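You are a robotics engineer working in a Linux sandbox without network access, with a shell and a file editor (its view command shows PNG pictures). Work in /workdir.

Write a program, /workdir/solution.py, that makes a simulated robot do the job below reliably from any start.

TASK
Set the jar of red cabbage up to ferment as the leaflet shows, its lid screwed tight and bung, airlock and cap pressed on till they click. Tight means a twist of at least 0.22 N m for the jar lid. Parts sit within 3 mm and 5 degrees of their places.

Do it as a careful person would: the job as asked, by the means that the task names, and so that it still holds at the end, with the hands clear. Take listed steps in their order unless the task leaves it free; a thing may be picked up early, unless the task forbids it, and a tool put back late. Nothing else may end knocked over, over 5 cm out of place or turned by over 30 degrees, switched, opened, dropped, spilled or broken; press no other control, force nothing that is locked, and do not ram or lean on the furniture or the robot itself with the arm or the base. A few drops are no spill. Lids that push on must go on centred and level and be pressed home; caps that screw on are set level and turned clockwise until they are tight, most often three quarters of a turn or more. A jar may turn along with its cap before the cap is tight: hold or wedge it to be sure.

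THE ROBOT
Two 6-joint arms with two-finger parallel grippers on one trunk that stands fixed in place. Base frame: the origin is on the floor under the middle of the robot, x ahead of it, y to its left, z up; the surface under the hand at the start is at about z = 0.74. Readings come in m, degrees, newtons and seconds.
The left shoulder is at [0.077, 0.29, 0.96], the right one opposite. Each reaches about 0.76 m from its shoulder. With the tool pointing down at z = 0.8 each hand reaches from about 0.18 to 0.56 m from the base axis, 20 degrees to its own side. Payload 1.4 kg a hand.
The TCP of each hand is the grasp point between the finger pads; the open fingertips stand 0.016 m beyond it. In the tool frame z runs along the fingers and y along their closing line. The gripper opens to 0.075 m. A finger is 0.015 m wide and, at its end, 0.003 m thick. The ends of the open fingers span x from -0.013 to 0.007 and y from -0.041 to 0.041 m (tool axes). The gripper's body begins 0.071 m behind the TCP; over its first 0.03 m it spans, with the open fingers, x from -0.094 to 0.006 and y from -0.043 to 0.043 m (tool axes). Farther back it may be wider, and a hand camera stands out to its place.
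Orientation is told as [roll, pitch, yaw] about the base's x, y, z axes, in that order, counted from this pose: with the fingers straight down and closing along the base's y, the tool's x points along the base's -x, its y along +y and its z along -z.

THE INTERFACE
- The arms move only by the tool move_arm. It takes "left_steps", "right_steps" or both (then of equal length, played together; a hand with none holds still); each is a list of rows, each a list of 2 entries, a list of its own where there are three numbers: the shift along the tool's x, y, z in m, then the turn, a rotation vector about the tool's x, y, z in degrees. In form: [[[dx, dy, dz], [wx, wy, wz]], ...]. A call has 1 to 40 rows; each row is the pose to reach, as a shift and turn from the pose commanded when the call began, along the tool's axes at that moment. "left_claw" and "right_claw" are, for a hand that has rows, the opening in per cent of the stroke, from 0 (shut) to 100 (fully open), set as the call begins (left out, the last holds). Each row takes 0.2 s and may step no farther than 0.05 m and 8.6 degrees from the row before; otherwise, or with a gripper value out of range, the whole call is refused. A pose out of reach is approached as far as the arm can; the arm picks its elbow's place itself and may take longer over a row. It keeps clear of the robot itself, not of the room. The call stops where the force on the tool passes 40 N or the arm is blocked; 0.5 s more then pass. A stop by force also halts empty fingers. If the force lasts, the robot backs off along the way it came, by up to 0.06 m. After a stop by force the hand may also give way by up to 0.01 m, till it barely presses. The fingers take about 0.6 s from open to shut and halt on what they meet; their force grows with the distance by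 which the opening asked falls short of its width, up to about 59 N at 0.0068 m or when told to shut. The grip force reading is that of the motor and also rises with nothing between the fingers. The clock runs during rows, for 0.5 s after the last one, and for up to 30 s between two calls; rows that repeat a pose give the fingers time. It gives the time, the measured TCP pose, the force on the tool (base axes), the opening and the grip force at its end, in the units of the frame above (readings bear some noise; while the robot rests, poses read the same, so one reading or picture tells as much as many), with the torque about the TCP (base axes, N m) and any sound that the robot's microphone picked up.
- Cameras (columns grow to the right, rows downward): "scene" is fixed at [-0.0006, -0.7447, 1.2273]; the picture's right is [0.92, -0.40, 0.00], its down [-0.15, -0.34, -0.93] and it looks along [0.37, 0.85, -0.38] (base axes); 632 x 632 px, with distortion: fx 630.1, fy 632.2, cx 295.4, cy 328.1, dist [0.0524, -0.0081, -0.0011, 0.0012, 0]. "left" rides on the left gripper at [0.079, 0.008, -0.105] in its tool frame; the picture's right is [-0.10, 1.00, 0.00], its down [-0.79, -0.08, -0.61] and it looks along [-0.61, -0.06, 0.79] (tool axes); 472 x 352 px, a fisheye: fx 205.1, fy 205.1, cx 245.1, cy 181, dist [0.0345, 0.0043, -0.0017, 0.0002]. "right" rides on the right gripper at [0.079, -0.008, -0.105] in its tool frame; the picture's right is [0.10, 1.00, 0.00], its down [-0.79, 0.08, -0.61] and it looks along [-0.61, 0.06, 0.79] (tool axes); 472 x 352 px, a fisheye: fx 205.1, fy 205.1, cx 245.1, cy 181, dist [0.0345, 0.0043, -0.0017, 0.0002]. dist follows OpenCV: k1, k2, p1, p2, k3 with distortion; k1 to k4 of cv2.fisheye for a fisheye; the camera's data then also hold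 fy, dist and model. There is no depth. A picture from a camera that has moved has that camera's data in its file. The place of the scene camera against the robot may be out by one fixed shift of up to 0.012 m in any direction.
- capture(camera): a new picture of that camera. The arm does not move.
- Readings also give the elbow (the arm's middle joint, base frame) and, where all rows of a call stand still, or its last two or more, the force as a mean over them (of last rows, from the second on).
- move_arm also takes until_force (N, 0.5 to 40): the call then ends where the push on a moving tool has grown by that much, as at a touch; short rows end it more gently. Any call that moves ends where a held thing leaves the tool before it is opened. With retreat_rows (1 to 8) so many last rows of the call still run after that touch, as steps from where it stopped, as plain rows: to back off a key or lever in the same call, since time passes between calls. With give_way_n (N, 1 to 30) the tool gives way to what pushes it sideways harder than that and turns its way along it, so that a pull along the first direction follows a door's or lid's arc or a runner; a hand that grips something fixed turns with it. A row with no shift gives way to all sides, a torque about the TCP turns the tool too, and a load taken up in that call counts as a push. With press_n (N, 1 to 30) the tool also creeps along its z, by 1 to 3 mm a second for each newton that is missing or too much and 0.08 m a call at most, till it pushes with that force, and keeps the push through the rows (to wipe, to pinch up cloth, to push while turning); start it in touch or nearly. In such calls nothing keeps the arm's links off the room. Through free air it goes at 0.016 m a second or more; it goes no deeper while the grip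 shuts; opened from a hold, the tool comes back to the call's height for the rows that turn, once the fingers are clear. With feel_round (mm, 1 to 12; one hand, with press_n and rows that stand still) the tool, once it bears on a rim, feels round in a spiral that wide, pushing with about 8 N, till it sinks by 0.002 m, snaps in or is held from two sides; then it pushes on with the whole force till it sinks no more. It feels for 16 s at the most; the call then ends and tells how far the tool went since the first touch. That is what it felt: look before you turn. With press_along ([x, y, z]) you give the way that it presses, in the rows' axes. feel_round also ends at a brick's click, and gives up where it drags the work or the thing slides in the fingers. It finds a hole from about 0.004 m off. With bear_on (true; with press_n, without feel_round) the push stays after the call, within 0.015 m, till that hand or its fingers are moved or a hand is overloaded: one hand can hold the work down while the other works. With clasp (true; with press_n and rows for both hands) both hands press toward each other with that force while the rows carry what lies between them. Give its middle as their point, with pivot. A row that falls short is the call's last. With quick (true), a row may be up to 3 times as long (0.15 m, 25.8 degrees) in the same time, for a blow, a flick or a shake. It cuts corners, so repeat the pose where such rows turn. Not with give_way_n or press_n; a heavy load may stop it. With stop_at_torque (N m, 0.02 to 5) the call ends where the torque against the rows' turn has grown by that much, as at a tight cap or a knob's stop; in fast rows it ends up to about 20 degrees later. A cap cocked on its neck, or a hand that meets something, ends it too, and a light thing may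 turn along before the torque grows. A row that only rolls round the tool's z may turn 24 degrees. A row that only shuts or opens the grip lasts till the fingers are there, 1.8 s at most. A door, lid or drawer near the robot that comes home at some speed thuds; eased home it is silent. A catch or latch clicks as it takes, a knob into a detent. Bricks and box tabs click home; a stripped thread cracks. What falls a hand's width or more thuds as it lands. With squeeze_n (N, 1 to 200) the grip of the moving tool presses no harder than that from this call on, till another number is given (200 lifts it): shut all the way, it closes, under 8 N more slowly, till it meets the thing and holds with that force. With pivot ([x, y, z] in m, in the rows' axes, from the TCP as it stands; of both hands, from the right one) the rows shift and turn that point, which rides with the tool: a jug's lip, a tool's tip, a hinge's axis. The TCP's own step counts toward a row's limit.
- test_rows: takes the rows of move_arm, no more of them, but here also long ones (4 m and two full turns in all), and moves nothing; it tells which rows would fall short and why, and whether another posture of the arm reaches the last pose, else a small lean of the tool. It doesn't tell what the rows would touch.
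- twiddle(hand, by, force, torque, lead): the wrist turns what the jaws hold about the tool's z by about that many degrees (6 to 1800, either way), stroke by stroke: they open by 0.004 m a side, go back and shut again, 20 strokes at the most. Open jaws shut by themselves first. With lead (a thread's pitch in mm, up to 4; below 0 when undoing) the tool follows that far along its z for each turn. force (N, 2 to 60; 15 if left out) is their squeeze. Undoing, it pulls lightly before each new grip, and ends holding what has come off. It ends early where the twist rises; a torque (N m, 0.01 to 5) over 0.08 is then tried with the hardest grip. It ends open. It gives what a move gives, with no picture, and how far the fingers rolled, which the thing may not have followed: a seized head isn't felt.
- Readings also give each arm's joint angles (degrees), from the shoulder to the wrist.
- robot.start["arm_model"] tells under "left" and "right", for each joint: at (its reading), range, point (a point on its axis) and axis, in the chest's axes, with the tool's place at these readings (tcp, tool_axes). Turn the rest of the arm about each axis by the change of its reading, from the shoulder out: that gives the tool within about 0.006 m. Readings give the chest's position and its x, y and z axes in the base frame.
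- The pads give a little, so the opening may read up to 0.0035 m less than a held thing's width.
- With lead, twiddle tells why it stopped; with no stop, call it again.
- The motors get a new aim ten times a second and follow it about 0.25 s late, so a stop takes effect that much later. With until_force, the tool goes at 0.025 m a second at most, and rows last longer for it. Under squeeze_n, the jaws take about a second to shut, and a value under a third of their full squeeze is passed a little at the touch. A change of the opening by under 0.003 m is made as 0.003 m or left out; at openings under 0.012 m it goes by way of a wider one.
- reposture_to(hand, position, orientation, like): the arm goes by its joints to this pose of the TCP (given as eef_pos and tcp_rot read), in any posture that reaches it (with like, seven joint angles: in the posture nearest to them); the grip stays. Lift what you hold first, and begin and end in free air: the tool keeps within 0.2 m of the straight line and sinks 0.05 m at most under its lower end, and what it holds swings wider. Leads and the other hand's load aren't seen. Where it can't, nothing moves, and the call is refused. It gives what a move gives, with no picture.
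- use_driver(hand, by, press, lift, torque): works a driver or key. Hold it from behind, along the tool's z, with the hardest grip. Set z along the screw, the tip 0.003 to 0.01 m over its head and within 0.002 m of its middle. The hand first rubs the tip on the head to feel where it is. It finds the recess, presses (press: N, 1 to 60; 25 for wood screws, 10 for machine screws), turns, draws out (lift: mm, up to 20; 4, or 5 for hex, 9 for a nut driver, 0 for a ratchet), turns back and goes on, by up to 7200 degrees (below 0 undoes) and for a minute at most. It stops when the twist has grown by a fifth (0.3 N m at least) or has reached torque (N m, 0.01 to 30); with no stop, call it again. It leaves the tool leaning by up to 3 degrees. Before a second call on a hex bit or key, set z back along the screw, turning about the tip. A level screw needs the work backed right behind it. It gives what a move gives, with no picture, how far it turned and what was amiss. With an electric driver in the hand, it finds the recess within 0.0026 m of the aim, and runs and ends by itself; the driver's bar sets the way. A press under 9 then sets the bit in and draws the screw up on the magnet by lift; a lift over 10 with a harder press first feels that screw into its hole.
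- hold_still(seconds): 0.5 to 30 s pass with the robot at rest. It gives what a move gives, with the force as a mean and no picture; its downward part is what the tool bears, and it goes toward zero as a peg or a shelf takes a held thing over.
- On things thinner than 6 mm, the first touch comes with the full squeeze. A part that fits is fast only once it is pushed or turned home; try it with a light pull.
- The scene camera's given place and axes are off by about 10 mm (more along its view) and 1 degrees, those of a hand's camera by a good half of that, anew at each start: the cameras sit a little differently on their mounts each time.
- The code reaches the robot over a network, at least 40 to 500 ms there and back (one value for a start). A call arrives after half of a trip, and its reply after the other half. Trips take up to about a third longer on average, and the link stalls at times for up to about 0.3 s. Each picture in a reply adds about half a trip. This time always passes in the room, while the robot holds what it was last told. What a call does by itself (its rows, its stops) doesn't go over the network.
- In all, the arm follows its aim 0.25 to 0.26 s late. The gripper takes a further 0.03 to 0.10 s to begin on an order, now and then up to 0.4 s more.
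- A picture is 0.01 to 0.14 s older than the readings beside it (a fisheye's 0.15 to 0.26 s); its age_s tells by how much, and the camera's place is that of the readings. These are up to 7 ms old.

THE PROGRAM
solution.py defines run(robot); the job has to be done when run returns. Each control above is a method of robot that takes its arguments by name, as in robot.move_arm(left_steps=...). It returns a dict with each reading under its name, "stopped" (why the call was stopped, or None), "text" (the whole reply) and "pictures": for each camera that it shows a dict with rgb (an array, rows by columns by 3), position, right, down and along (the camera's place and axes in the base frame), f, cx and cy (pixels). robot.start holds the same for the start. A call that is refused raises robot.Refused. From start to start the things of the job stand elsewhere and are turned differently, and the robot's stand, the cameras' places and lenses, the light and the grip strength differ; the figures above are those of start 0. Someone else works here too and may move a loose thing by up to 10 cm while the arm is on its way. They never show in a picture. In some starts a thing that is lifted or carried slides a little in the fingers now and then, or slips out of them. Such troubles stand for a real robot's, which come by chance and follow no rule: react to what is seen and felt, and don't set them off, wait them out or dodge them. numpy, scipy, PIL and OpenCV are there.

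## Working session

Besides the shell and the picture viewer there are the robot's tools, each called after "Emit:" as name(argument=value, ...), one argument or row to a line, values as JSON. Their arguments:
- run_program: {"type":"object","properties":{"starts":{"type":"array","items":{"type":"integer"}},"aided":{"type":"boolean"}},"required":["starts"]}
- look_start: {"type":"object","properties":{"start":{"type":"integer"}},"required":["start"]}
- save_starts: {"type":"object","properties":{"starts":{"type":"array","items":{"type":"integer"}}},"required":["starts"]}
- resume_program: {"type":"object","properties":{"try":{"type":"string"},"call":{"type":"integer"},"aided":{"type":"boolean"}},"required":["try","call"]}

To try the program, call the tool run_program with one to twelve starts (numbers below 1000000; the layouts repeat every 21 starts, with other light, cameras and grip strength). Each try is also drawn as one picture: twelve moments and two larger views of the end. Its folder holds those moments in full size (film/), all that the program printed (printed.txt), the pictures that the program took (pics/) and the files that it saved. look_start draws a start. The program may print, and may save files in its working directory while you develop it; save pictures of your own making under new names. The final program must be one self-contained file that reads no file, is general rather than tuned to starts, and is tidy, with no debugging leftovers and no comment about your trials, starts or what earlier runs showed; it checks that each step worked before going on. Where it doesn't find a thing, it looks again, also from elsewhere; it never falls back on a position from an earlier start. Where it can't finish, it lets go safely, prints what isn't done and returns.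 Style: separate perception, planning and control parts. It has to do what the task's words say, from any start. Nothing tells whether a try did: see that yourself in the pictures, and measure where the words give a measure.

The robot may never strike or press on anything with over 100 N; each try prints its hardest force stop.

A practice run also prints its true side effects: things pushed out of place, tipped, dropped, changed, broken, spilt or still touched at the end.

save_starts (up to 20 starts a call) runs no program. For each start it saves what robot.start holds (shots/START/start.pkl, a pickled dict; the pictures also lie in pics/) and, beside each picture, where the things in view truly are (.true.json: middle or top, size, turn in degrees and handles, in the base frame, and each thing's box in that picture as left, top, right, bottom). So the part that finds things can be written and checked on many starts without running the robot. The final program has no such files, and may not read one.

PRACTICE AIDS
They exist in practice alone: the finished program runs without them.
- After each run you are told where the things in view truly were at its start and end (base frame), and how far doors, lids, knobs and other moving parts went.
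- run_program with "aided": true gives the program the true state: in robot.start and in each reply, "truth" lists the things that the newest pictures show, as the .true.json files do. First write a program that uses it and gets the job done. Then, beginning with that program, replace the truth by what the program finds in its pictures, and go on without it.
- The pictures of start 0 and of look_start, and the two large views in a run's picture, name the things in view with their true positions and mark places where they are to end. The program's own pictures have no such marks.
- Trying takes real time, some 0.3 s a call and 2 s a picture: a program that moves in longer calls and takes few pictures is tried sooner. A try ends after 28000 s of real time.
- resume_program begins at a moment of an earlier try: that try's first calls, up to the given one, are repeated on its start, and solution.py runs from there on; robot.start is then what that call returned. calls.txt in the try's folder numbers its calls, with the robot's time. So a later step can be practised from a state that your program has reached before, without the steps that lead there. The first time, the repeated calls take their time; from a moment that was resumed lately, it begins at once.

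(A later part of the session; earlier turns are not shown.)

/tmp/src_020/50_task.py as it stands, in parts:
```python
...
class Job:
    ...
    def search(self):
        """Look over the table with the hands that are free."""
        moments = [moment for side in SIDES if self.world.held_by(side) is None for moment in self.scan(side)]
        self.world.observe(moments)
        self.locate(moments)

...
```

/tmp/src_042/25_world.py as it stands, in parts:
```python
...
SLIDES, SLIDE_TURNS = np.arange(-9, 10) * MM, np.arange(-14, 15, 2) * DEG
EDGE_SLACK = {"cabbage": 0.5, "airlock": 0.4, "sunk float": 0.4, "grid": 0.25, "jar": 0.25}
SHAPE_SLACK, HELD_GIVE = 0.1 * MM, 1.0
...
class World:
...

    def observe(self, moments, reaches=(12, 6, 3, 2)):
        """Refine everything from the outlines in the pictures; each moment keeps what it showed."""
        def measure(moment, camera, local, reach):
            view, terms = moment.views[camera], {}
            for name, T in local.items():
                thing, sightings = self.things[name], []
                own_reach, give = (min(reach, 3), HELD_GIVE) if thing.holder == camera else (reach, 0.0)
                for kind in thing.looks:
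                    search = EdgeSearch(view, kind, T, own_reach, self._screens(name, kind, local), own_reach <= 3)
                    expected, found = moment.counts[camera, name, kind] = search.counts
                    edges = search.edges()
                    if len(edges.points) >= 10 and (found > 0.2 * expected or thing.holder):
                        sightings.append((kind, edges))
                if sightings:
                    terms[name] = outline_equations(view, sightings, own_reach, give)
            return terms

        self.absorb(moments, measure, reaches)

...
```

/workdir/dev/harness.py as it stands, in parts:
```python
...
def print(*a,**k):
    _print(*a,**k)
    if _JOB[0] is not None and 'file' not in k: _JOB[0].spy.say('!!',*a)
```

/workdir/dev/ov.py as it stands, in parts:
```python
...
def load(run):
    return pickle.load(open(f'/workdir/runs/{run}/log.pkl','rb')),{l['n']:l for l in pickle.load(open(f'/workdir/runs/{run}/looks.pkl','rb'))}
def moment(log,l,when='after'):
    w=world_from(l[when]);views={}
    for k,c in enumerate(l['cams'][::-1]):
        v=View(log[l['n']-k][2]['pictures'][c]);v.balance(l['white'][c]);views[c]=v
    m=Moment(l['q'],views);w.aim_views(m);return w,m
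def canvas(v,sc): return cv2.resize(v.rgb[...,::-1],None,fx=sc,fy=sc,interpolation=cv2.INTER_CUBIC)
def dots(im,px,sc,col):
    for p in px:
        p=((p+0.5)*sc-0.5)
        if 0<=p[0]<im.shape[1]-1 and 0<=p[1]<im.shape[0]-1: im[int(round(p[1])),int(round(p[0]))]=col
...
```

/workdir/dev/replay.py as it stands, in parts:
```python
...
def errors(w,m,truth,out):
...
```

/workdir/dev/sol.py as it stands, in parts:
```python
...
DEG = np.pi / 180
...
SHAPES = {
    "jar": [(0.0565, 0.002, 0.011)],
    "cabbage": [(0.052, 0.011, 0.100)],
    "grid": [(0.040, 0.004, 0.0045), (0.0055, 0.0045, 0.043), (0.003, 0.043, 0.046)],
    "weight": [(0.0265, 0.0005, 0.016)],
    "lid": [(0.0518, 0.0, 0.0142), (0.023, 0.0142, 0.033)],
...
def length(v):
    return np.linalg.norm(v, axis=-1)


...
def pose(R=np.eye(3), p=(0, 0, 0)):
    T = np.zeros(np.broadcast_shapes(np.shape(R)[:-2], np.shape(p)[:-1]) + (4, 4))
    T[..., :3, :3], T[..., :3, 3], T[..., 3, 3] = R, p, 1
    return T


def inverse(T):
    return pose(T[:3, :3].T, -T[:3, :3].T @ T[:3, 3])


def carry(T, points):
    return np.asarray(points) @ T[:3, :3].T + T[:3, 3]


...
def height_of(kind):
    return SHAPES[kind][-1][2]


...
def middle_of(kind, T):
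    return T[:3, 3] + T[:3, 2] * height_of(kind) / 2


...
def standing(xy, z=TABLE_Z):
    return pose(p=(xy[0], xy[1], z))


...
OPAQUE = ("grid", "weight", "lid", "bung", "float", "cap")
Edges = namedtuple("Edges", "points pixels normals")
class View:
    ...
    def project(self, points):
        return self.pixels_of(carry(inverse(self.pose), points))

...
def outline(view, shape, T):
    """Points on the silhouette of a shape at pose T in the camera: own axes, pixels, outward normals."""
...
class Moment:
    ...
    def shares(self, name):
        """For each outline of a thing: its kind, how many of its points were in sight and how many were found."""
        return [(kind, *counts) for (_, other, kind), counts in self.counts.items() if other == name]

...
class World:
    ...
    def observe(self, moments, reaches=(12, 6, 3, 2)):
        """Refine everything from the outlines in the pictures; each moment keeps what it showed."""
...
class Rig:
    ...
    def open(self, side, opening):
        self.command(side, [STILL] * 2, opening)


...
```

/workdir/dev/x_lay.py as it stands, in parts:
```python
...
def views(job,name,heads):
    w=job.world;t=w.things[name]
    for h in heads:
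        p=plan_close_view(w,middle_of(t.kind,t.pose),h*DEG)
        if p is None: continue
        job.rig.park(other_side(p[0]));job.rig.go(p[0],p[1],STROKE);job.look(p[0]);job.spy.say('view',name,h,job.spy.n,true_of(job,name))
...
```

```bash
cd /workdir && cat dev/sol.py; cat dev/build.py; sed -n 1,60p src/10_geometry.py | head -5; grep -n "SHAPES = " -A22 src/10_geometry.py; cat > /tmp/t2.py <<'EOF'
import sys,pickle
sys.path.insert(0,'/workdir/dev')
from ov import *
for run,n in (('041_start496',450),('036_start97',None),('035_start76',None)):
    log,looks=load(run)
    if n is None:
        L=open(f'/workdir/runs/{run}/trace.txt').read().split('-- grasp float')[1]
        import re;n=int(re.search(r'#(\d+) capture',L)[1])
    for reaches in ((12,),(12,6),(12,6,3,2)):
        w,m=moment(log,looks[n],'before');v=m.views['left']
        p0=v.project(middle_of('float',w.things['float'].pose))
        w.observe([m],reaches)
        print(run,n,reaches,p0,v.project(middle_of('float',w.things['float'].pose)),m.shares('float'))
EOF
python3 /tmp/t2.py
```

```text
"""Set a jar of red cabbage up to ferment, as its leaflet shows.

Order: pressing grid, two weights, lid (screwed tight), bung, airlock, float, cap.

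The file has five parts: geometry, perception, planning, control and the task.
Lengths are in metres and angles in radians unless a name says otherwise.
"""
from collections import Counter, namedtuple
from contextlib import suppress
from functools import partial
from itertools import product

import cv2
import numpy as np
from scipy.sparse.csgraph import dijkstra
from scipy.spatial import ConvexHull
from scipy.spatial.transform import Rotation

# =============================================================================
# Geometry: poses, the arms and the things of the job
# =============================================================================

MM = 0.001
DEG = np.pi / 180
UP = np.array([0.0, 0.0, 1.0])
TABLE_Z = 0.74

SIDES = ("left", "right")
MIRROR = {"left": 1, "right": -1}
ARM_BASE = {"left": np.array([0.06, 0.3, 0.96]), "right": np.array([0.06, -0.3, 0.96])}
JOINT_LOW = np.array([-148, -88, 2, -88, -88, -118]) * DEG
JOINT_HIGH = np.array([148, 118, 175, 88, 88, 118]) * DEG
STRAIGHT_ELBOW = 26 * DEG
SHOULDER_OFFSET = 0.02
UPPER_ARM = 0.264
FOREARM = np.array([0.245, 0.0, 0.06])
WRIST_DROP = 0.074
WRIST_TO_TCP = np.array([-0.044, 0.0, -0.1664])
LINK_WEIGHTS = 9.8 * np.array([1.4, 1.0, 0.45, 1.1])
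FINGERS_DOWN = np.diag([-1.0, 1.0, -1.0])
STROKE = 0.075
PARKED = {side: np.array([50 * MIRROR[side], -5, 90, 80, 0, 0]) * DEG for side in SIDES}

# Each round thing as it shows in a picture: a stack of cylinders (radius, bottom, top) over its origin.
SHAPES = {
    "jar": [(0.0565, 0.002, 0.011)],
    "cabbage": [(0.052, 0.011, 0.100)],
    "grid": [(0.040, 0.004, 0.0045), (0.0055, 0.0045, 0.043), (0.003, 0.043, 0.046)],
    "weight": [(0.0265, 0.0005, 0.016)],
    "lid": [(0.0518, 0.0, 0.0142), (0.023, 0.0142, 0.033)],
    "bung": [(0.009, 0.0, 0.014), (0.014, 0.014, 0.030)],
    "airlock": [(0.004, 0.0, 0.025), (0.017, 0.025, 0.0805)],
    "float": [(0.011, 0.0, 0.036)],
    "sunk float": [(0.011, 0.0, 0.036)],
    "cap": [(0.0207, 0.0, 0.016)],
    "stand": [(0.037, 0.0, 0.024)],
}


def axis_rotation(axis, angle):
    """Rotation about a coordinate axis. Like most helpers here it also takes arrays of its values."""
    i, j = (axis + 1) % 3, (axis + 2) % 3
    R = np.zeros(np.shape(angle) + (3, 3))
    R[..., axis, axis] = 1
    R[..., i, i] = R[..., j, j] = np.cos(angle)
    R[..., j, i], R[..., i, j] = np.sin(angle), -np.sin(angle)
    return R


rot_x, rot_y, rot_z = (partial(axis_rotation, axis) for axis in range(3))


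def rot(vector):
    return cv2.Rodrigues(np.asarray(vector, float))[0]


def rot_vector(R):
    return Rotation.from_matrix(R).as_rotvec()


def skew(v):
    return np.array([[0, -v[2], v[1]], [v[2], 0, -v[0]], [-v[1], v[0], 0]])


def length(v):
    return np.linalg.norm(v, axis=-1)


def unit(v):
    return v / (length(v)[..., None] + 1e-12)


def heading_of(v):
    return np.arctan2(v[..., 1], v[..., 0])


def angle_between(a, b):
    return np.arccos(np.clip((unit(a) * unit(b)).sum(-1), -1, 1))


def swing(a, b):
    """The smallest rotation that takes direction a to direction b."""
    return rot(unit(np.cross(a, b)) * angle_between(a, b))


def pose(R=np.eye(3), p=(0, 0, 0)):
    T = np.zeros(np.broadcast_shapes(np.shape(R)[:-2], np.shape(p)[:-1]) + (4, 4))
    T[..., :3, :3], T[..., :3, 3], T[..., 3, 3] = R, p, 1
    return T


def inverse(T):
    return pose(T[:3, :3].T, -T[:3, :3].T @ T[:3, 3])


def carry(T, points):
    return np.asarray(points) @ T[:3, :3].T + T[:3, 3]


def nudged(T, twist):
    """T shifted by twist[:3] and turned about its own origin by twist[3:], in its parent's axes."""
    return pose(rot(twist[3:]) @ T[..., :3, :3], T[..., :3, 3] + twist[:3])


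def shifted(T, shift):
    return pose(T[..., :3, :3], T[..., :3, 3] + shift)


def twist_between(A, B):
    return np.r_[B[:3, 3] - A[:3, 3], rot_vector(B[:3, :3] @ A[:3, :3].T)]


def hand_rotation(heading, tilt):
    """Fingers that close horizontally and point down, leaning by tilt towards the heading."""
    return rot_z(heading) @ rot_y(-tilt) @ FINGERS_DOWN


def outward(side, T):
    """The level direction from an arm's base to a pose."""
    return unit((T[:3, 3] - ARM_BASE[side]) * [1, 1, 0])


def other_side(side):
    return SIDES[side == "left"]


def arm_chain(side, q):
    """Tool pose, and a point on and the direction of each joint's axis."""
    R0 = rot_z(q[..., 0])
    R1 = R0 @ rot_y(q[..., 1])
    R2 = R1 @ rot_y(q[..., 2] - np.pi / 2)
    R3 = R2 @ rot_y(q[..., 3] - np.pi / 2)
    R4 = R3 @ rot_x(q[..., 4])
    R5 = R4 @ rot_z(q[..., 5])
    base = ARM_BASE[side] + np.zeros_like(R0[..., 0])
    shoulder = base + SHOULDER_OFFSET * R0[..., 0]
    elbow = shoulder + UPPER_ARM * R1[..., 2]
    wrist = elbow + R2 @ FOREARM
    hand = wrist - WRIST_DROP * R3[..., 2]
    points = np.stack([base, shoulder, elbow, wrist, hand, hand], -2)
    axes = np.stack([R0[..., 2], R0[..., 1], R0[..., 1], R0[..., 1], R3[..., 0], R4[..., 2]], -2)
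    return pose(R5 @ FINGERS_DOWN, hand + R5 @ WRIST_TO_TCP), points, axes


def jacobian(side, q):
    """How the tool is shifted and turned by each joint."""
    tool, points, axes = arm_chain(side, q)
    return np.c_[np.cross(axes, tool[:3, 3] - points), axes].T


def load_torques(side, q, point, force):
    """Joint torques with which a point of the tool exerts a force."""
    return jacobian(side, q).T @ np.r_[force, np.cross(forward(side, q)[:3, :3] @ point, force)]


def forward(side, q):
    return arm_chain(side, q)[0]


def solve_joints(side, T):
    """Joint angles for a tool pose, whatever their limits; for one too far off, the elbow is straight."""
    R = T[..., :3, :3] @ FINGERS_DOWN
    hand = T[..., :3, 3] - R @ WRIST_TO_TCP - ARM_BASE[side]
    heading = heading_of(hand)
    M = rot_z(-heading) @ R
    pitch = np.arctan2(M[..., 0, 2], M[..., 2, 2])
    x = length(hand[..., :2]) - SHOULDER_OFFSET + WRIST_DROP * np.sin(pitch)
    z = hand[..., 2] + WRIST_DROP * np.cos(pitch)
    forearm = length(FOREARM)
    cosine = np.clip((x * x + z * z - UPPER_ARM ** 2 - forearm ** 2) / (2 * UPPER_ARM * forearm), -1, 1)
    bend = np.arccos(cosine)
    shoulder = np.arctan2(x, z) - np.arctan2(forearm * np.sin(bend), UPPER_ARM + forearm * cosine)
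    elbow = bend + np.arctan2(FOREARM[2], FOREARM[0])
    return np.stack([heading, shoulder, elbow, pitch + np.pi - shoulder - elbow,
                     np.arcsin(np.clip(-M[..., 1, 2], -1, 1)), np.arctan2(M[..., 1, 0], M[..., 1, 1])], -1)


def joint_room(q):
    """How far the joints are from their nearest limit; a nearly straight elbow counts as a limit."""
    return np.minimum(np.minimum(q - JOINT_LOW, JOINT_HIGH - q).min(-1), (q[..., 2] - STRAIGHT_ELBOW) / 2)


def gravity_torques(side, q):
    """Rough torque of the arm's own weight about each joint (N m)."""
    tool, points, axes = arm_chain(side, q)
    centres = np.concatenate([(points[..., 1:4, :] + points[..., 2:5, :]) / 2,
                              points[..., 4:5, :] + 0.055 * tool[..., None, :3, 2]], -2)
    torques = np.zeros(np.shape(q))
    for j in range(1, 5):
        arm = LINK_WEIGHTS[j - 1:] @ (centres[..., j - 1:, :] - points[..., j:j + 1, :])
        torques[..., j] = arm[..., 0] * axes[..., j, 1] - arm[..., 1] * axes[..., j, 0]
    return torques


def height_of(kind):
    return SHAPES[kind][-1][2]


def radius_of(kind):
    return max(radius for radius, _, _ in SHAPES[kind])


def middle_of(kind, T):
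    return T[:3, 3] + T[:3, 2] * height_of(kind) / 2


def is_upright(T):
    return T[2, 2] > 0.8


def is_lying(T):
    return abs(T[2, 2]) < 0.8


def standing(xy, z=TABLE_Z):
    return pose(p=(xy[0], xy[1], z))


def lying(kind, xy, yaw, lean=0.0):
    """A thing on its side on the table, its middle over xy, its top end towards yaw and raised by lean."""
    R = rot_z(yaw) @ rot_y(np.pi / 2 - lean)
    height = max(radius * np.cos(lean) - z * np.sin(lean) for radius, *ends in SHAPES[kind] for z in ends)
    return pose(R, np.r_[xy[:2] - R[:2, 2] * height_of(kind) / 2, TABLE_Z + height])


# =============================================================================
# Perception: pictures, outlines and the map
# =============================================================================

# Hue (degrees), its tolerance and the range of saturation, with the table's colour taken as white.
COLOURS = {
    "jar": (182, 30, 0.12, 9), "cabbage": (-42, 38, 0.08, 9), "grid": (-100, 28, 0.03, 0.125),
    "weight": (-110, 13, 0.19, 9), "lid": (182, 25, 0.17, 9), "bung": (53, 10, 0.38, 9),
    "airlock": (-120, 28, 0.07, 0.45), "float": (80, 12, 0.28, 9), "cap": (26, 14, 0.33, 9),
    "stand": (62, 14, 0.11, 0.33), "paper": (-100, 40, 0.03, 0.13), "sunk float": (112, 32, 0.04, 0.25),
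}
OPAQUE = ("grid", "weight", "lid", "bung", "float", "cap")

Edges = namedtuple("Edges", "points pixels normals")


class View:
    """One picture of a hand's camera with its fisheye lens, split into colour channels."""

    def __init__(self, picture):
        self.rgb = picture["rgb"]
        self.focal = np.array([picture["f"], picture["fy"]])
        self.centre = np.array([picture["cx"], picture["cy"]])
        self.lens = np.r_[picture["dist"][3::-1], 1]
        axes = np.array([picture["right"], picture["down"], picture["along"]]).T
        self.given_pose = pose(Rotation.from_matrix(axes).as_matrix(), picture["position"])
        self.pose = self.given_pose

    def balance(self, white):
        colour = (self.rgb / white).astype(np.float32)
        r, g, b = np.moveaxis(colour, 2, 0)
        warm, yellow = (r - g) / 2, (r + g - 2 * b) * 0.2887
        self.linear = colour ** 2.2
        self.light = (r + g + b) / 3
        self.saturation = np.hypot(warm, yellow) / (self.light + 0.02)
        self.hue = np.degrees(np.arctan2(yellow, warm))
        self.robot = (self.light < 0.33) & (self.saturation < 0.2)
        self.hand = cv2.dilate(cv2.erode(self.robot.astype(np.uint8), np.ones((3, 3))), np.ones((7, 7))) > 0
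        self.table = (self.saturation < 0.04) & (self.light > 0.55)
        self.masks = {}

    def table_colour(self):
        """Median colour of the bright pixels where the table should be; None if little shows."""
        x, y = np.meshgrid(np.arange(0.25, 0.65, 0.01), np.arange(-0.4, 0.5, 0.01))
        pixels = self.project(np.c_[x.ravel(), y.ravel(), np.full(x.size, TABLE_Z)])
        colours = self.sample(self.rgb, pixels).astype(float)
        warm = (colours[:, 0] > 1.02 * colours[:, 2]) & (colours.min(1) > 0.68 * colours.max(1))
        colours = colours[warm & (colours[:, 2] > 75)]
        if len(colours) < 60:
            return None
        light = colours.sum(1)
        return np.median(colours[light > 0.7 * np.percentile(light, 85)], 0)

    def mask(self, kind):
        if kind not in self.masks:
            hue, tolerance, low, high = COLOURS[kind]
            darkest = 0.7 if kind in ("grid", "paper") else 0.15
            self.masks[kind] = ((np.abs((self.hue - hue + 180) % 360 - 180) < tolerance)
                                & (self.saturation > low) & (self.saturation < high)
                                & (self.light > darkest))
        return self.masks[kind]

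    def pixels_of(self, X):
        """Pixels of points given in the camera's axes."""
        aside = np.hypot(X[..., 0], X[..., 1]) + 1e-12
        angle = np.arctan2(aside, X[..., 2])
        scale = angle * np.polyval(self.lens, angle * angle) / aside
        return X[..., :2] * scale[..., None] * self.focal + self.centre

    def rays_of(self, pixels):
        """Unit rays in the camera's axes."""
        pixels = np.asarray(pixels, float)
        flat = (pixels - self.centre) / self.focal
        for _ in range(6):
            angle = length(flat)[..., None]
            rays = np.concatenate([unit(flat) * np.sin(angle), np.cos(angle)], -1)
            flat = flat + 0.9 * (pixels - self.pixels_of(rays)) / self.focal
        return rays

    def project(self, points):
        return self.pixels_of(carry(inverse(self.pose), points))

    def on_plane(self, pixels, z):
        rays = self.rays_of(pixels) @ self.pose[:3, :3].T
        reach = (z - self.pose[2, 3]) / np.minimum(rays[..., 2:], -1e-3)
        return self.pose[:3, 3] + rays * reach

    @staticmethod
    def sample(image, pixels):
        """Interpolated values of an image; zero outside it."""
        if image.dtype == bool:
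            image = image.astype(np.float32)
        flat = np.clip(pixels.reshape(-1, 2), -9, 9999).astype(np.float32)
        padded = np.resize(flat, (-(-max(len(flat), 1) // 256), 256, 2))
        values = cv2.remap(image, padded, None, cv2.INTER_LINEAR)
        values = values.reshape(-1, *image.shape[2:])[:len(flat)]
        return values.reshape(*pixels.shape[:-1], *image.shape[2:])


def ray_depths(shape, origin, rays):
    """Distance along each ray to a stack of cylinders, in the stack's axes; infinite for a miss."""
    depth = np.full(len(rays), np.inf)
    a = rays[:, 0] ** 2 + rays[:, 1] ** 2 + 1e-12
    b = rays[:, :2] @ origin[:2]
    rise = np.where(np.abs(rays[:, 2]) < 1e-9, 1e-9, rays[:, 2])
    for radius, bottom, top in shape:
        gap = b * b - a * (origin[:2] @ origin[:2] - radius ** 2)
        root = np.sqrt(np.maximum(gap, 0))
        ends = np.sort([(bottom - origin[2]) / rise, (top - origin[2]) / rise], 0)
        enter, leave = np.maximum((-b - root) / a, ends[0]), np.minimum((root - b) / a, ends[1])
        depth = np.minimum(depth, np.where((gap > 0) & (leave > np.maximum(enter, 0)), enter, np.inf))
    return depth


def rim_points(radius, z, count):
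    a = np.arange(count) * 2 * np.pi / count
    points = np.c_[radius * np.cos(a), radius * np.sin(a), np.full(count, z)]
    return points, np.c_[-np.sin(a), np.cos(a), np.zeros(count)]


def outline(view, shape, T):
    """Points on the silhouette of a shape at pose T in the camera: own axes, pixels, outward normals."""
    eye = inverse(T)[:3, 3]
    distance, aside = np.linalg.norm(eye), np.hypot(eye[0], eye[1])
    density = view.focal[0] / distance / 1.5
    parts = []
    for radius, bottom, top in shape:
        count = int(np.clip(2 * np.pi * radius * density, 12, 140))
        parts += [rim_points(radius, z, count) for z in (bottom, top)]
        if aside > radius:
            count = int(np.clip((top - bottom) * density * aside / distance, 1, 40))
            heights = bottom + (top - bottom) * (np.arange(count) + 0.5) / count
            for a in np.arctan2(eye[1], eye[0]) + np.array([-1, 1]) * np.arccos(radius / aside):
                points = np.outer(heights, UP) + radius * np.array([np.cos(a), np.sin(a), 0])
                parts.append((points, np.tile(UP, (count, 1))))
    points, tangents = (np.vstack(column) for column in zip(*parts))
    pixels = view.pixels_of(carry(T, points))
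    normals = unit(view.pixels_of(carry(T, points + 1e-4 * tangents)) - pixels) @ [[0, -1], [1, 0]]
< truncated lines 384-2023 >
...ide, self.over_seat(name))
        self.post_observer(side, name)
        self.sight("jar", 2 * MM)

    # ---- fitting

    def offset(self, name, base=None):
        """Where the bottom of a part is: sideways from its place, and over the table."""
        return self.rig.pose_of(name)[:3, 3] - self.seat(name, 0, base)[:3, 3]

    def line_up(self, name, height, base, aim):
        """Hold a part upright at this height and off the middle of a base by aim, correcting by sight."""
        rig, thing = self.rig, self.world.things[name]
        for tolerance in np.linspace(0.7, 1.1, 5):
            goal = shifted(self.seat(name, height, base), aim)
            rig.settle(thing.holder, self.hand_for(name, goal), point=thing.pose[:3, 3])
            if thing.kind == "weight" and height < FITS[name].entry:
                self.world.slide(self.stack[1:], 1.5 * MM)
            self.look()
            tilt = angle_between(rig.pose_of(name)[:3, 2], UP)
            if length((self.offset(name, base) - aim)[:2]) < tolerance * MM and tilt < 1.2 * tolerance * DEG:
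                break

    def is_in(self, name):
        """Look whether a held part has gone into its place all round."""
        self.look()
        offset, tilt = self.offset(name), angle_between(self.rig.pose_of(name)[:3, 2], UP)
        high_side = offset[2] + SHAPES[self.world.things[name].kind][0][0] * max(tilt - 3 * DEG, 0)
        return length(offset[:2]) < 6 * MM and high_side < (FITS[name].entry + FITS[name].inside) / 2 + 0.3 * MM

    def enter(self, name):
        """Line a held part up over its place and lower it till it has gone in."""
        rig, fit, thing = self.rig, FITS[name], self.world.things[name]
        rig.sounds = ""
        for aim in AIMS @ rot_z(rig.heading(thing.holder)).T:
            self.line_up(name, fit.entry + 4.5 * MM, fit.base, aim)
            goal = shifted(self.seat(name, fit.inside - 1.5 * MM), aim)
            rig.line(thing.holder, self.hand_for(name, goal), step=3 * MM)
            if self.is_in(name):
                return
            if name in TIGHT_AT_ENTRY:
                rig.press(thing.holder, thing.pose[:3, 3], 3, self.offset(name)[2] - fit.inside + 1 * MM)
                if self.is_in(name):
                    return
            self.withdraw(thing.holder, 6 * MM)
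            self.world.loosen_in_hand(name, GRIPS[thing.kind].height, 0.7)
        self.withdraw(thing.holder)
        self.put_down(name)
        raise Trouble(f"the {name} doesn't go in")

    def lower(self, name):
        """Take a part that has gone in as far down as the fingers have room, and centre it there.

        A weight is centred in the jar, and so draws the grid there by its stem. As its hole has some play,
        the second weight is held a little to the far side of wherever the first has come to lie.
        """
        rig, world, fit = self.rig, self.world, FITS[name]
        thing = world.things[name]
        base = "jar" if thing.kind == "weight" else fit.base
        aim = rot_z(rig.heading(thing.holder)) @ SEEMING_LEAD
        if name == "weight 2":
            aim[:2] -= np.clip(0.5 * self.offset("weight 1", base)[:2], -0.7 * MM, 0.7 * MM)
        room = rig.room(thing.holder, laden=False)
        room.opening = GRIPS[thing.kind].width + 2 * RELEASE_PLAY
        heights = np.arange(max(self.offset(name)[2], fit.rest + 2 * MM), fit.rest + 1.5 * MM, -1 * MM)
        hands = np.array([self.hand_for(name, self.seat(name, height)) for height in heights])
        q = world.joints_for(thing.holder, hands)
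        free = ((room.clearance(q) > 2 * MM) & (joint_room(q) > 0)) | (heights > fit.lowest - 1.5 * MM)
        lowest = np.cumprod(free).sum() - 1
        rig.line(thing.holder, hands[lowest], step=6 * MM)
        self.line_up(name, heights[lowest], base, aim)

    def leave(self, name, height):
        """Let go of a part that stays on the jar at this height, and take the hand away."""
        world, fit = self.world, FITS[name]
        side = world.things[name].holder
        self.release(name, spread(1, 1, 1))
        world.attach(name, fit.base, height, spread(0.5, 1, 0.5))
        self.stack.append(name)
        self.withdraw(side, max(0.04, fit.entry - fit.lowest))

    def press_home(self, name):
        """Press a held part down till it clicks or the arm can do no more, and let go of it."""
        rig, thing, rest = self.rig, self.world.things[name], FITS[name].rest
        rig.shut(thing.holder, 40)
        force = rig.press(thing.holder, thing.pose[:3, 3], HARDEST_PUSH, self.offset(name)[2] - rest + 5 * MM)
        if not rig.snapped() and not self.is_in(name):
            raise Trouble(f"the {name} has slipped off its seat")
        if rig.snapped() or force >= HARDEST_PUSH:
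            self.fastened.add(name)
        self.leave(name, rest if name in self.fastened else max(self.offset(name)[2], rest))

    def press_again(self, name):
        plan = plan_press(self.world, name)
        if plan is None:
            raise Trouble(f"the {name} can't be gripped again")
        self.grasp(name, plan.side, plan.hand)
        self.rig.sounds = ""
        self.press_home(name)
        self.post_observer(plan.side, name)
        if name not in self.fastened:
            raise Trouble(f"the {name} didn't click")

    # ---- the lid

    def on_knob(self, heading, tilt, rise=0.0):
        lid = self.world.things["lid"].pose
        return standing(lid[:2, 3], lid[2, 3] + rise) @ hand_on("lid", heading, tilt)

    def turn_lid(self, stroke, torques):
        """One clockwise stroke, which adds its readings to torques. Returns whether the lid is tight.

        Once the twist rises, the hand bears down on the jar so that this doesn't turn along.
        """
        rig, (side, tilt, first, last) = self.rig, stroke
        heading, twist = first, 0.0

        def rise(heading):
            return THREAD_PITCH * (heading - first) / (2 * np.pi)

        while heading > last + 1 * DEG and twist < TIGHT_TORQUE:
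            closing = twist > CLOSING_TORQUE
            sweep = min(heading - last, (15 if not closing else 3 if twist < 0.3 else 2) * DEG)
            path = [rig.loaded_joints(side, self.on_knob(a, tilt, rise(a)), GRASP_POINT, -UP * (12 if closing else 3))
                    for a in np.linspace(heading, heading - sweep, 4)]
            rig.lead(side, rig.way_to(side, path[0]) + path[1:])
            heading -= sweep
            torques.append(rig.reply[side + "_ft_torque"][2])
            twist = min(torques[-1] - np.median(torques), np.inf if closing else TIGHT_TORQUE - 0.01)
        tight = twist >= TIGHT_TORQUE
        unloaded = self.on_knob(heading + 3 * DEG * tight, tilt, rise(heading))
        rig.lead(side, rig.way_to(side, self.world.joints_for(side, unloaded)))
        rig.open(side, KNOB_OPENING)
        self.world.slide(["lid"], 0.0, UP * rise(heading))
        return tight

    def screw_lid(self):
        rig, world = self.rig, self.world
        stroke = plan_stroke(world, self.seat("lid", FITS["lid"].rest))
        if stroke is None:
            raise Trouble("no hand can turn the lid")
        side, tilt, first, last = stroke
        rig.park(other_side(side))
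        rig.go(side, self.on_knob(first, tilt, 0.03), KNOB_OPENING)
        self.sight("lid", 4 * MM, side)
        rig.line(side, self.on_knob(first, tilt, LID_LIFT))
        torques = [0.0] * 3
        for _ in range(int(1.4 * THREAD_TURN / (first - last)) + 2):
            world.loosen("lid", spread(0.1, 1.5, 0.1))
            self.sight("lid", 2 * MM, side)
            rig.settle(side, self.on_knob(first, tilt), 1.2 * MM)
            if not is_gripped("lid", rig.shut(side, GRIPS["lid"].squeeze)):
                raise Trouble("the fingers missed the lid's knob")
            if self.turn_lid(stroke, torques):
                self.fastened.add("lid")
                self.withdraw(side)
                return self.post_observer(side, "lid")
            self.withdraw(side, LID_LIFT)
            headings = np.linspace(last, first, int((first - last) / (6 * DEG)) + 2)
            rig.follow(side, world.joints_for(side, self.on_knob(headings, tilt, LID_LIFT)))
        raise Trouble("the lid doesn't get tight")

    # ---- the steps

    def check(self, name):
        """Make sure by eye that a part sits on the jar, low enough and level."""
        world, fit = self.world, FITS[name]
        if name == "float":
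            world.set_looks(name, "sunk float")
        world.slide(self.stack, 2 * MM)
        if fit.base == "grid":
            world.slide(self.stack[1:], 2 * MM)
        world.attach(name, fit.base, fit.rest, spread(0.5 if name in self.fastened else 1.5, 3, 2))
        seen = self.look().shows(name)
        high, tilt = self.offset(name)[2] - fit.rest, angle_between(world.things[name].pose[:3, 2], UP)
        if seen and (high > 3 * MM or tilt > 5 * DEG):
            self.fastened.discard(name)
            raise Trouble(f"the {name} sits {high / MM:.0f} mm high and {tilt / DEG:.0f} degrees askew")
        if not seen and name not in self.fastened:
            self.seek_fallen(name)
        world.attach(name, fit.base, fit.rest, spread(0.3 if name in self.fastened else 1.0, 0.5, 0.3))
        if name in ("weight 2", "float"):
            for hidden in ("grid", "weight 1", "weight 2", name):
                world.set_looks(hidden)

    def fit(self, name):
        """Do what is left to do for one part."""
        self.find(name)
        if name in self.stack and name not in self.fastened and not self.look().shows(name):
            self.seek_fallen(name)
        if name not in self.stack:
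            if self.world.things[name].holder is None:
                self.take(name)
            self.bring(name)
            self.enter(name)
            if name in PUSH_FITS:
                self.press_home(name)
            elif name == "lid":
                self.leave(name, FITS[name].inside)
            else:
                self.lower(name)
                self.leave(name, FITS[name].rest)
        if name == "lid" and name not in self.fastened:
            self.screw_lid()
        if name in PUSH_FITS and name not in self.fastened:
            self.press_again(name)
        self.check(name)

    def note_slip(self, name):
        """A part has left the fingers: right over its place it has probably dropped in, elsewhere it is lost."""
        if length(self.offset(name)[:2]) < 5 * MM:
            self.leave(name, FITS[name].inside)
        else:
            self.world.let_go(name, self.rig.q, spread(1, 1, 1), standing((0, 0)))
            self.lost.add(name)

    def recover(self):
        """Get both hands into free air, and note what they have lost."""
        rig, world = self.rig, self.world
        for side in SIDES:
            with suppress(Trouble):
                rig.relax(side)
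                name = world.held_by(side)
                if name and not is_gripped(world.things[name].kind, rig.width(side)):
                    self.note_slip(name)
                if world.held_by(side) is None and rig.opening[side] == 0:
                    rig.open(side, min(rig.width(side) + 0.016, STROKE))
                if rig.room(side).clearance(rig.q[side])[0] < 0.03:
                    self.withdraw(side, 0.05)

    def complete(self, name):
        self.searched, self.handicaps = set(), Counter()
        for _ in range(ATTEMPTS):
            try:
                return self.fit(name)
            except Trouble as trouble:
                print(f"Fitting the {name}: {trouble}.")
                if isinstance(trouble, Unreachable):
                    self.handicaps[trouble.side] += 0.7
                self.recover()
        raise Trouble(f"the {name} could not be fitted")

    def finish(self):
        """Put down what the hands still hold and take them away from the work."""
        for side in SIDES * 3:
            try:
                if name := self.world.held_by(side):
                    self.put_down(name)
                self.rig.park(side)
            except Trouble:
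                self.recover()


def run(robot):
    job, left = Job(robot), list(PARTS)
    try:
        job.survey()
        while left:
            job.complete(left[0])
            left.pop(0)
    except Exception as trouble:
        print(f"Giving up ({trouble}). Not fitted: {', '.join(left)}.")
    job.finish()
import glob,sys
def source(): return ''.join(open(f).read() for f in sorted(glob.glob('/workdir/src/*.py'))).rstrip()+'\n'
if __name__=='__main__':
    s=source()
    open('/workdir/dev/sol.py','w').write(s)
    if len(sys.argv)>1 and sys.argv[1]=='final': open('/workdir/solution.py','w').write(s)
    elif len(sys.argv)>1: open('/workdir/solution.py','w').write(s+'\n\n'+open('/workdir/dev/harness.py').read()+''.join(open(f).read() for f in sys.argv[2:]))
# =============================================================================
# Geometry: poses, the arms and the things of the job
# =============================================================================

MM = 0.001
27:SHAPES = {
28-    "jar": [(0.0565, 0.002, 0.011)],
29-    "cabbage": [(0.052, 0.011, 0.100)],
30-    "grid": [(0.040, 0.004, 0.0045), (0.0055, 0.0045, 0.043), (0.003, 0.043, 0.046)],
31-    "weight": [(0.0265, 0.0005, 0.016)],
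32-    "lid": [(0.0518, 0.0, 0.0142), (0.023, 0.0142, 0.033)],
33-    "bung": [(0.009, 0.0, 0.014), (0.014, 0.014, 0.030)],
34-    "airlock": [(0.004, 0.0, 0.025), (0.017, 0.025, 0.0805)],
35-    "float": [(0.011, 0.0, 0.036)],
36-    "sunk float": [(0.011, 0.0, 0.036)],
37-    "cap": [(0.0207, 0.0, 0.016)],
38-    "stand": [(0.037, 0.0, 0.024)],
39-}
40-
41-
42-def axis_rotation(axis, angle):
43-    """Rotation about a coordinate axis. Like most helpers here it also takes arrays of its values."""
44-    i, j = (axis + 1) % 3, (axis + 2) % 3
45-    R = np.zeros(np.shape(angle) + (3, 3))
46-    R[..., axis, axis] = 1
47-    R[..., i, i] = R[..., j, j] = np.cos(angle)
48-    R[..., j, i], R[..., i, j] = np.sin(angle), -np.sin(angle)
49-    return R
041_start496 450 (12,) [246.63 120.12] [246.11 123.19] [('float', np.int64(96), np.int64(77))]
041_start496 450 (12, 6) [246.63 120.12] [246.07 122.34] [('float', np.int64(94), np.int64(58))]
041_start496 450 (12, 6, 3, 2) [246.63 120.12] [246.2  122.42] [('float', np.int64(94), np.int64(52))]
036_start97 555 (12,) [234.05  95.25] [238.14  95.36] [('float', np.int64(117), np.int64(61))]
036_start97 555 (12, 6) [234.05  95.25] [238.05  96.58] [('float', np.int64(117), np.int64(58))]
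036_start97 555 (12, 6, 3, 2) [234.05  95.25] [238.15  97.18] [('float', np.int64(115), np.int64(51))]
035_start76 423 (12,) [246.4  107.62] [246.72 107.17] [('float', np.int64(95), np.int64(0))]
035_start76 423 (12, 6) [246.4  107.62] [246.72 107.17] [('float', np.int64(95), np.int64(0))]
035_start76 423 (12, 6, 3, 2) [246.4  107.62] [246.72 107.17] [('float', np.int64(95), np.int64(0))]
```

```bash
cd /workdir && cat > /tmp/t2.py <<'EOF'
import sys,pickle,re
sys.path.insert(0,'/workdir/dev')
from ov import *
import sol
for run,n in (('041_start496',450),('036_start97',555)):
    log,looks=load(run)
    w,m=moment(log,looks[n],'before');v=m.views['left']
    tr=[t for t in log[n][2]['truth'] if 'float' in t['name']][0]
    print(run,'true',tr['centre'],'est',middle_of('float',w.things['float'].pose)*1000,'q',m.q['left']/DEG)
    print(' px of true',v.project(np.array(tr['centre'])),'px of est',v.project(middle_of('float',w.things['float'].pose)))
    s=w.slots['left'];print(' arm err',w.errors['left'][:10]/DEG,w.errors['left'][10:13]*1000,'sd',np.sqrt(np.diag(w.covariance))[s][:10]/DEG)
    print(' float sd',np.sqrt(np.diag(w.covariance))[w.slots['float']]*1000)
EOF
python3 /tmp/t2.py
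```

```text
041_start496 true [0.221, -0.223, 0.758] est [ 215.83 -225.72  758.01] q [-73.03  51.08  69.63  28.38  -8.18 -19.01]
 px of true [252.74 117.45] px of est [246.63 120.12]
 arm err [ 0.51  0.52 -0.73  1.82 -0.46  3.31 -0.02  0.18  0.33  0.83] [3.77 1.11 0.63] sd [0.33 0.2  0.45 0.16 0.11 0.29 0.01 0.08 0.12 0.34]
 float sd [6.49 4.4  0.15 1.71 1.57 0.17]
036_start97 true [0.221, -0.223, 0.758] est [ 206.23 -225.54  758.12] q [-65.54  47.92  83.3   11.03 -38.39 -45.51]
 px of true [249.67  87.3 ] px of est [234.05  95.25]
 arm err [ 0.5   0.51 -0.41  1.88 -0.49  3.46 -0.01  0.1   0.35  0.91] [-5.37  1.66  1.33] sd [0.28 0.19 0.46 0.19 0.09 0.3  0.01 0.08 0.12 0.27]
 float sd [5.02 4.29 0.16 1.68 1.54 0.17]
```

```bash
cd /workdir && cat > /tmp/t3.py <<'EOF'
import sys,pickle,re
sys.path.insert(0,'/workdir/dev')
from ov import *
for run,ns in (('041_start496',(450,488,493,495)),('036_start97',(555,))):
    log,looks=load(run)
    for n in ns:
        r=log[n-1][2];print(n,r['left_joint angles'],r['left_elbow'],looks[n]['q']['left']/DEG, r['left_eef_pos'],r['left_tcp_rot'])
        p=log[n][2]['pictures']['left'];print('   ',{k:v for k,v in p.items() if k in('position','along','age_s')})
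    # history of the float's estimate
    for n,l in sorted(looks.items()):
        if n>ns[0]: break
        a,b=(l[k]['things']['float']['pose'][:3,3]*1000 for k in('before','after'))
        if np.abs(a-b).max()>1.0: print('  look',n,l['cams'],a,b)
EOF
python3 /tmp/t3.py
```

```text
450 [73.0, 51.1, 0.0, 69.6, 28.4, 81.7, -19.1] [0.126, 0.0841, 1.126] [-73.03  51.08  69.63  28.38  -8.18 -19.01] [0.2128, -0.2333, 0.8244] [3.5, -31.7, -95.3]
    {'position': array([ 0.23, -0.11,  0.87]), 'along': array([-0.1 , -0.93, -0.35]), 'age_s': 0.244}
488 [73.1, 54.6, 0.0, 69.0, 25.7, 82.0, -18.5] [0.1279, 0.0749, 1.1131] [-73.07  54.65  68.87  25.74  -7.98 -18.51] [0.2142, -0.2383, 0.7992] [3.3, -31.5, -94.7]
    {'position': array([ 0.23, -0.12,  0.85]), 'along': array([-0.09, -0.93, -0.36]), 'age_s': 0.225}
493 [73.0, 53.6, 0.0, 65.3, 30.2, 81.7, -18.5] [0.128, 0.078, 1.1169] [-73.02  53.59  65.26  30.29  -8.26 -18.52] [0.215, -0.242, 0.823] [3.1, -31.7, -94.7]
    {'position': array([ 0.23, -0.12,  0.87]), 'along': array([-0.1 , -0.93, -0.35]), 'age_s': 0.23}
495 [39.1, -1.4, 0.0, 83.1, 66.2, 89.5, -4.8] [0.071, 0.2909, 1.2241] [-39.03  -1.36  83.03  66.25  -0.56  -4.89] [0.3239, 0.0888, 1.0918] [2.5, -32.0, -44.8]
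    {'position': array([0.24, 0.18, 1.14]), 'along': array([ 0.65, -0.68, -0.35]), 'age_s': 0.224}
  look 450 ['left'] [ 215.82 -225.72  740.01] [ 215.51 -228.31  740.01]
555 [65.5, 47.9, 0.0, 83.3, 11.0, 51.6, -45.5] [0.1491, 0.1031, 1.1371] [-65.54  47.92  83.3   11.03 -38.39 -45.51] [0.2171, -0.2355, 0.8247] [8.5, -51.2, -128.7]
    {'position': array([ 0.29, -0.13,  0.83]), 'along': array([-0.58, -0.82, -0.02]), 'age_s': 0.21}
  look 111 ['left'] [ 215.56 -225.53  740.07] [ 214.29 -225.39  740.07]
  look 499 ['left'] [ 214.76 -225.55  740.11] [ 206.98 -225.51  740.11]
  look 555 ['left'] [ 206.23 -225.54  740.12] [ 206.36 -229.    740.13]
```

```bash
cd /workdir && cat > /tmp/t4.py <<'EOF'
import sys,pickle,re
sys.path.insert(0,'/workdir/dev')
from ov import *
ims=[]
for run,n in (('041_start496',450),('036_start97',555),('036_start97',499),('036_start97',111)):
    log,looks=load(run)
    w,m=moment(log,looks[n],'before');v=m.views['left']
    im=canvas(v,2)
    for t in log[n][2]['truth']:
        p=v.project(np.array(t['centre']))*2+0.5
        cv2.circle(im,tuple(int(x) for x in p),2,(0,0,255),-1)
    T=inverse(v.pose)@standing((0.221,-0.223));dots(im,outline(v,SHAPES['float'],T)[1],2,(0,0,255))
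    T=inverse(v.pose)@w.things['float'].pose;dots(im,outline(v,SHAPES['float'],T)[1],2,(0,255,255))
    ims.append(im)
cv2.imwrite('/workdir/pics/m.png',np.vstack([np.hstack(ims[:2]),np.hstack(ims[2:])]))
EOF
python3 /tmp/t4.py
```

```text
(no output)
```

View /workdir/pics/m.png

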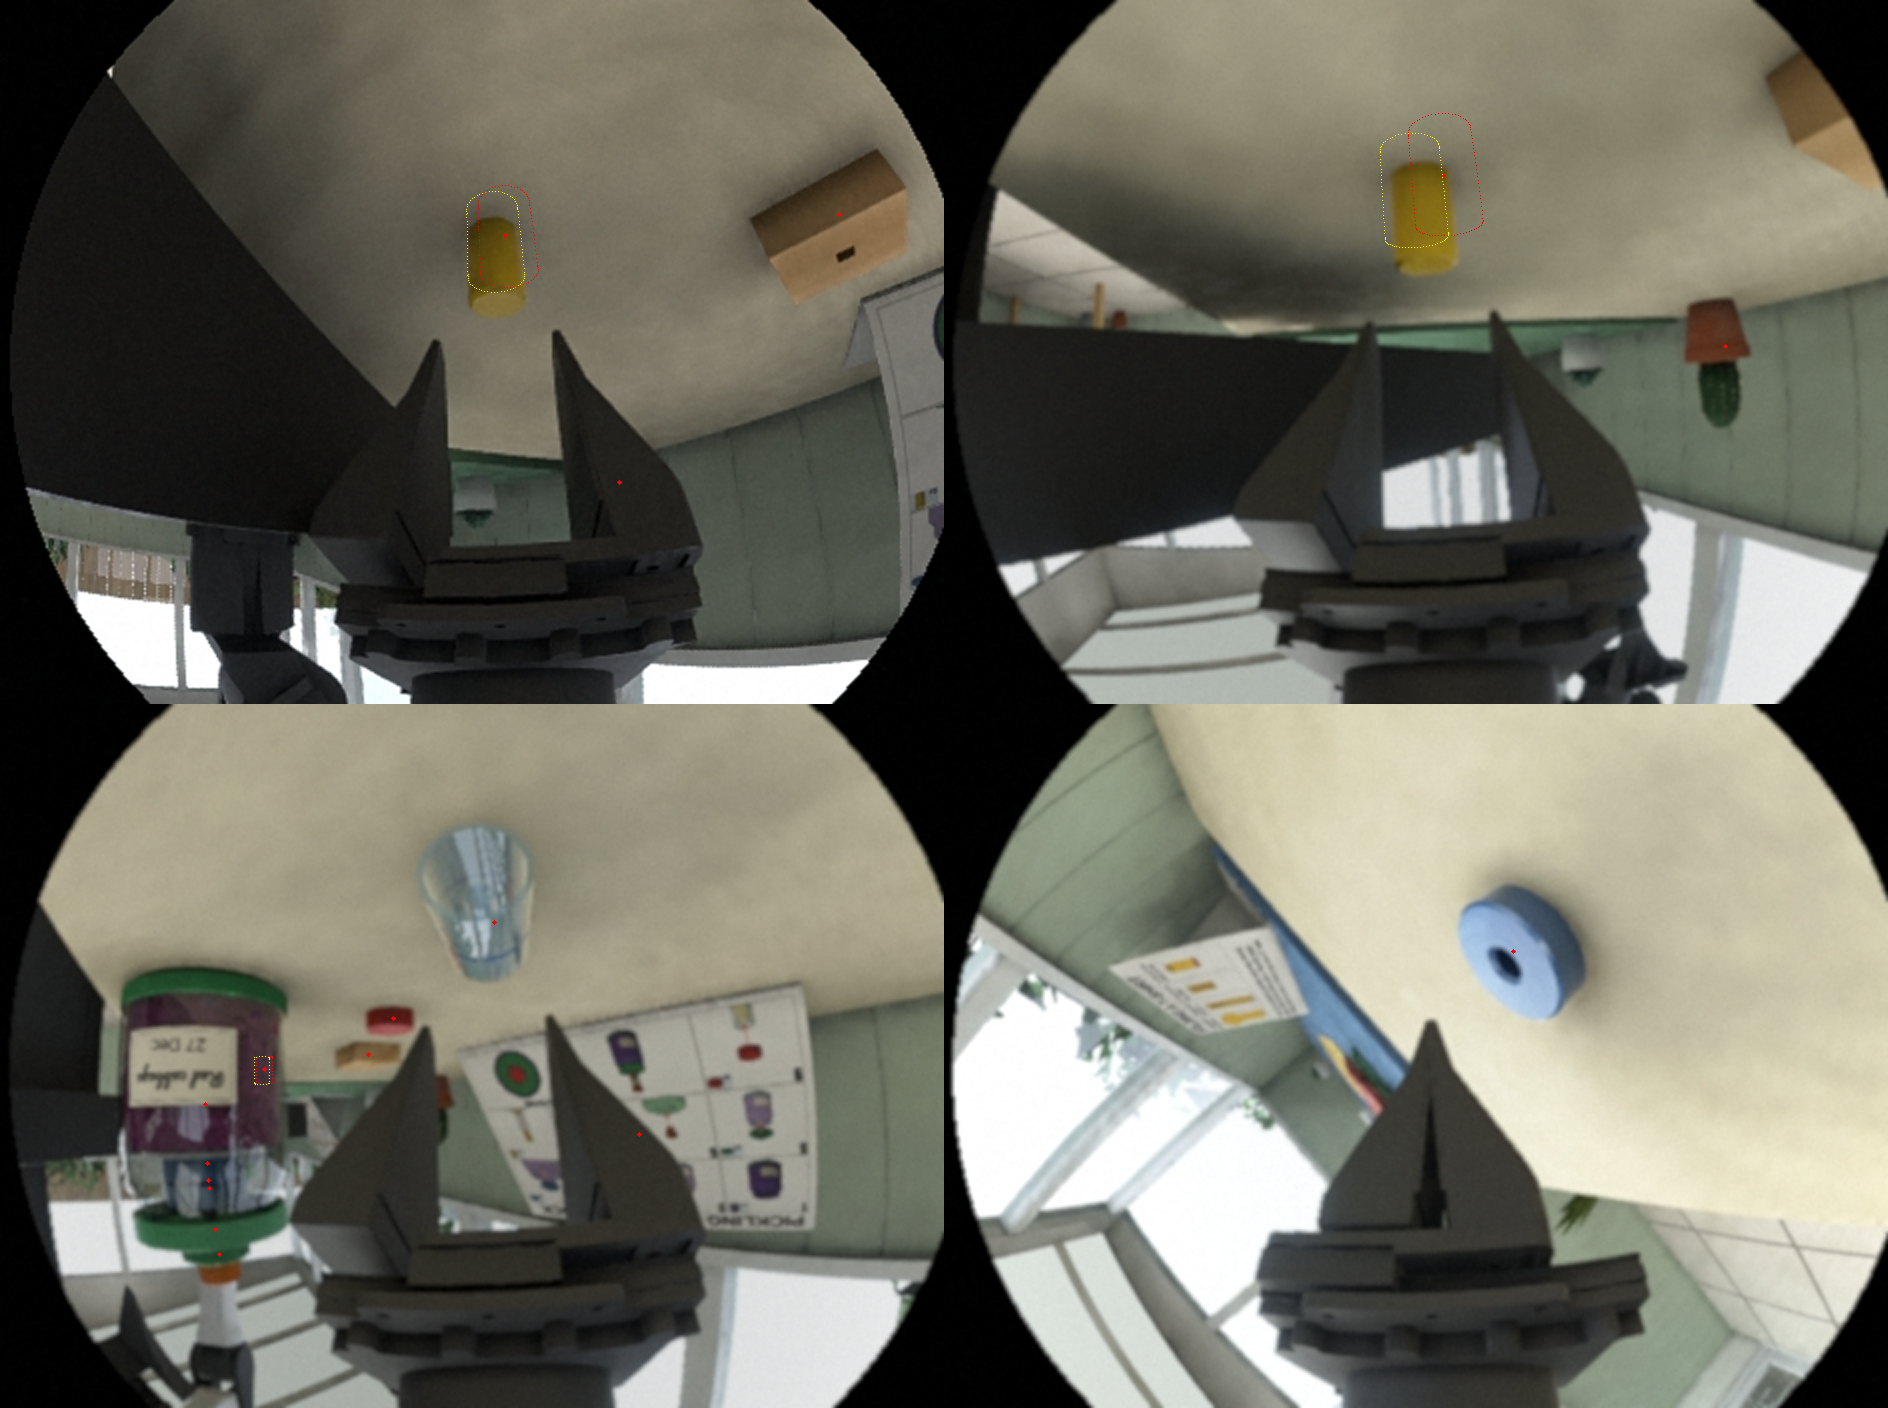

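```bash
cd /workdir && python3 - <<'EOF'
import sys
sys.path.insert(0,'/tmp'); from ed import sub
sub('25_world.py','''                    edges = search.edges()
''','''                    edges = search.edges()
                    if own_reach > USUAL_REACHES[0] and kind in OPAQUE:
                        edges = Edges(*(column[edges.points[:, 2] < height_of(kind)] for column in edges))
''')
sub('25_world.py','''    def observe(self, moments, reaches=(12, 6, 3, 2)):
        """Refine everything from the outlines in the pictures; each moment keeps what it showed."""
''','''    def observe(self, moments, reaches=USUAL_REACHES):
        """Refine everything from the outlines in the pictures; each moment keeps what it showed.

        A wide search leaves out top rims: where a sheen pales a top, it would take the near rim for the far one.
        """
''')
sub('25_world.py','''EDGE_SLACK = ''','''USUAL_REACHES, WIDE_REACHES = (12, 6, 3, 2), (20, 20, 10, 6, 3, 2)
EDGE_SLACK = ''')
EOF
python3 dev/build.py; cat > dev/t_first.py <<'EOF'
"""First close looks: the usual search against the wide one."""
import sys,pickle,re,glob,os
os.environ['OMP_NUM_THREADS']='1';os.environ['OPENBLAS_NUM_THREADS']='1'
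sys.path.insert(0,'/workdir/dev')
from ov import *
cv2.setNumThreads(1)
def one(run):
    log,looks=load(run);out=[]
    T=open(f'/workdir/runs/{run}/trace.txt').read()
    for m_ in re.finditer(r'-- grasp (.*?) (left|right)\n(?:#.*move.*\n)*#(\d+) capture',T):
        name,side,n=m_[1],m_[2],int(m_[3])
        if n not in looks: continue
        res=[]
        for reaches in (USUAL_REACHES,WIDE_REACHES):
            w,m=moment(log,looks[n],'before');v=m.views[side]
            w.observe([m],reaches)
            k=w.things[name].kind;s=m.shares(name)
            res.append((carry(inverse(v.pose),middle_of(k,w.things[name].pose)),s[0][2]/max(s[0][1],1) if s else 0,{o:t.pose[:3,3] for o,t in w.things.items()}))
        other=max(length(res[0][2][o]-res[1][2][o]) for o in res[0][2] if o!=name)
        out.append((run,n,name,length(res[0][0]-res[1][0])*1000,res[0][1],res[1][1],other*1000))
    return out
if __name__=='__main__':
    from multiprocessing import Pool
    runs=sorted(os.path.basename(os.path.dirname(f)) for p in sys.argv[1:] for f in glob.glob(f'/workdir/runs/{p}*/looks.pkl'))
    with Pool(2) as p: rows=sum(p.map(one,runs,1),[])
    print(len(rows),'looks')
    for r in rows:
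        if r[3]>0.7 or abs(r[4]-r[5])>0.08 or r[6]>1.5: print(*r[:3],'diff %.1f share %.2f -> %.2f other %.1f'%r[3:])
EOF
time python3 dev/t_first.py 041 036 043
```

```text
267 looks
036_start97 591 float diff 11.4 share 0.47 -> 0.80 other 0.1
041_start496 450 float diff 10.2 share 0.55 -> 0.82 other 0.0
041_start496 486 float diff 9.0 share 0.47 -> 0.86 other 0.0
real	0m43.582s
user	1m22.657s
sys	0m1.691s
```

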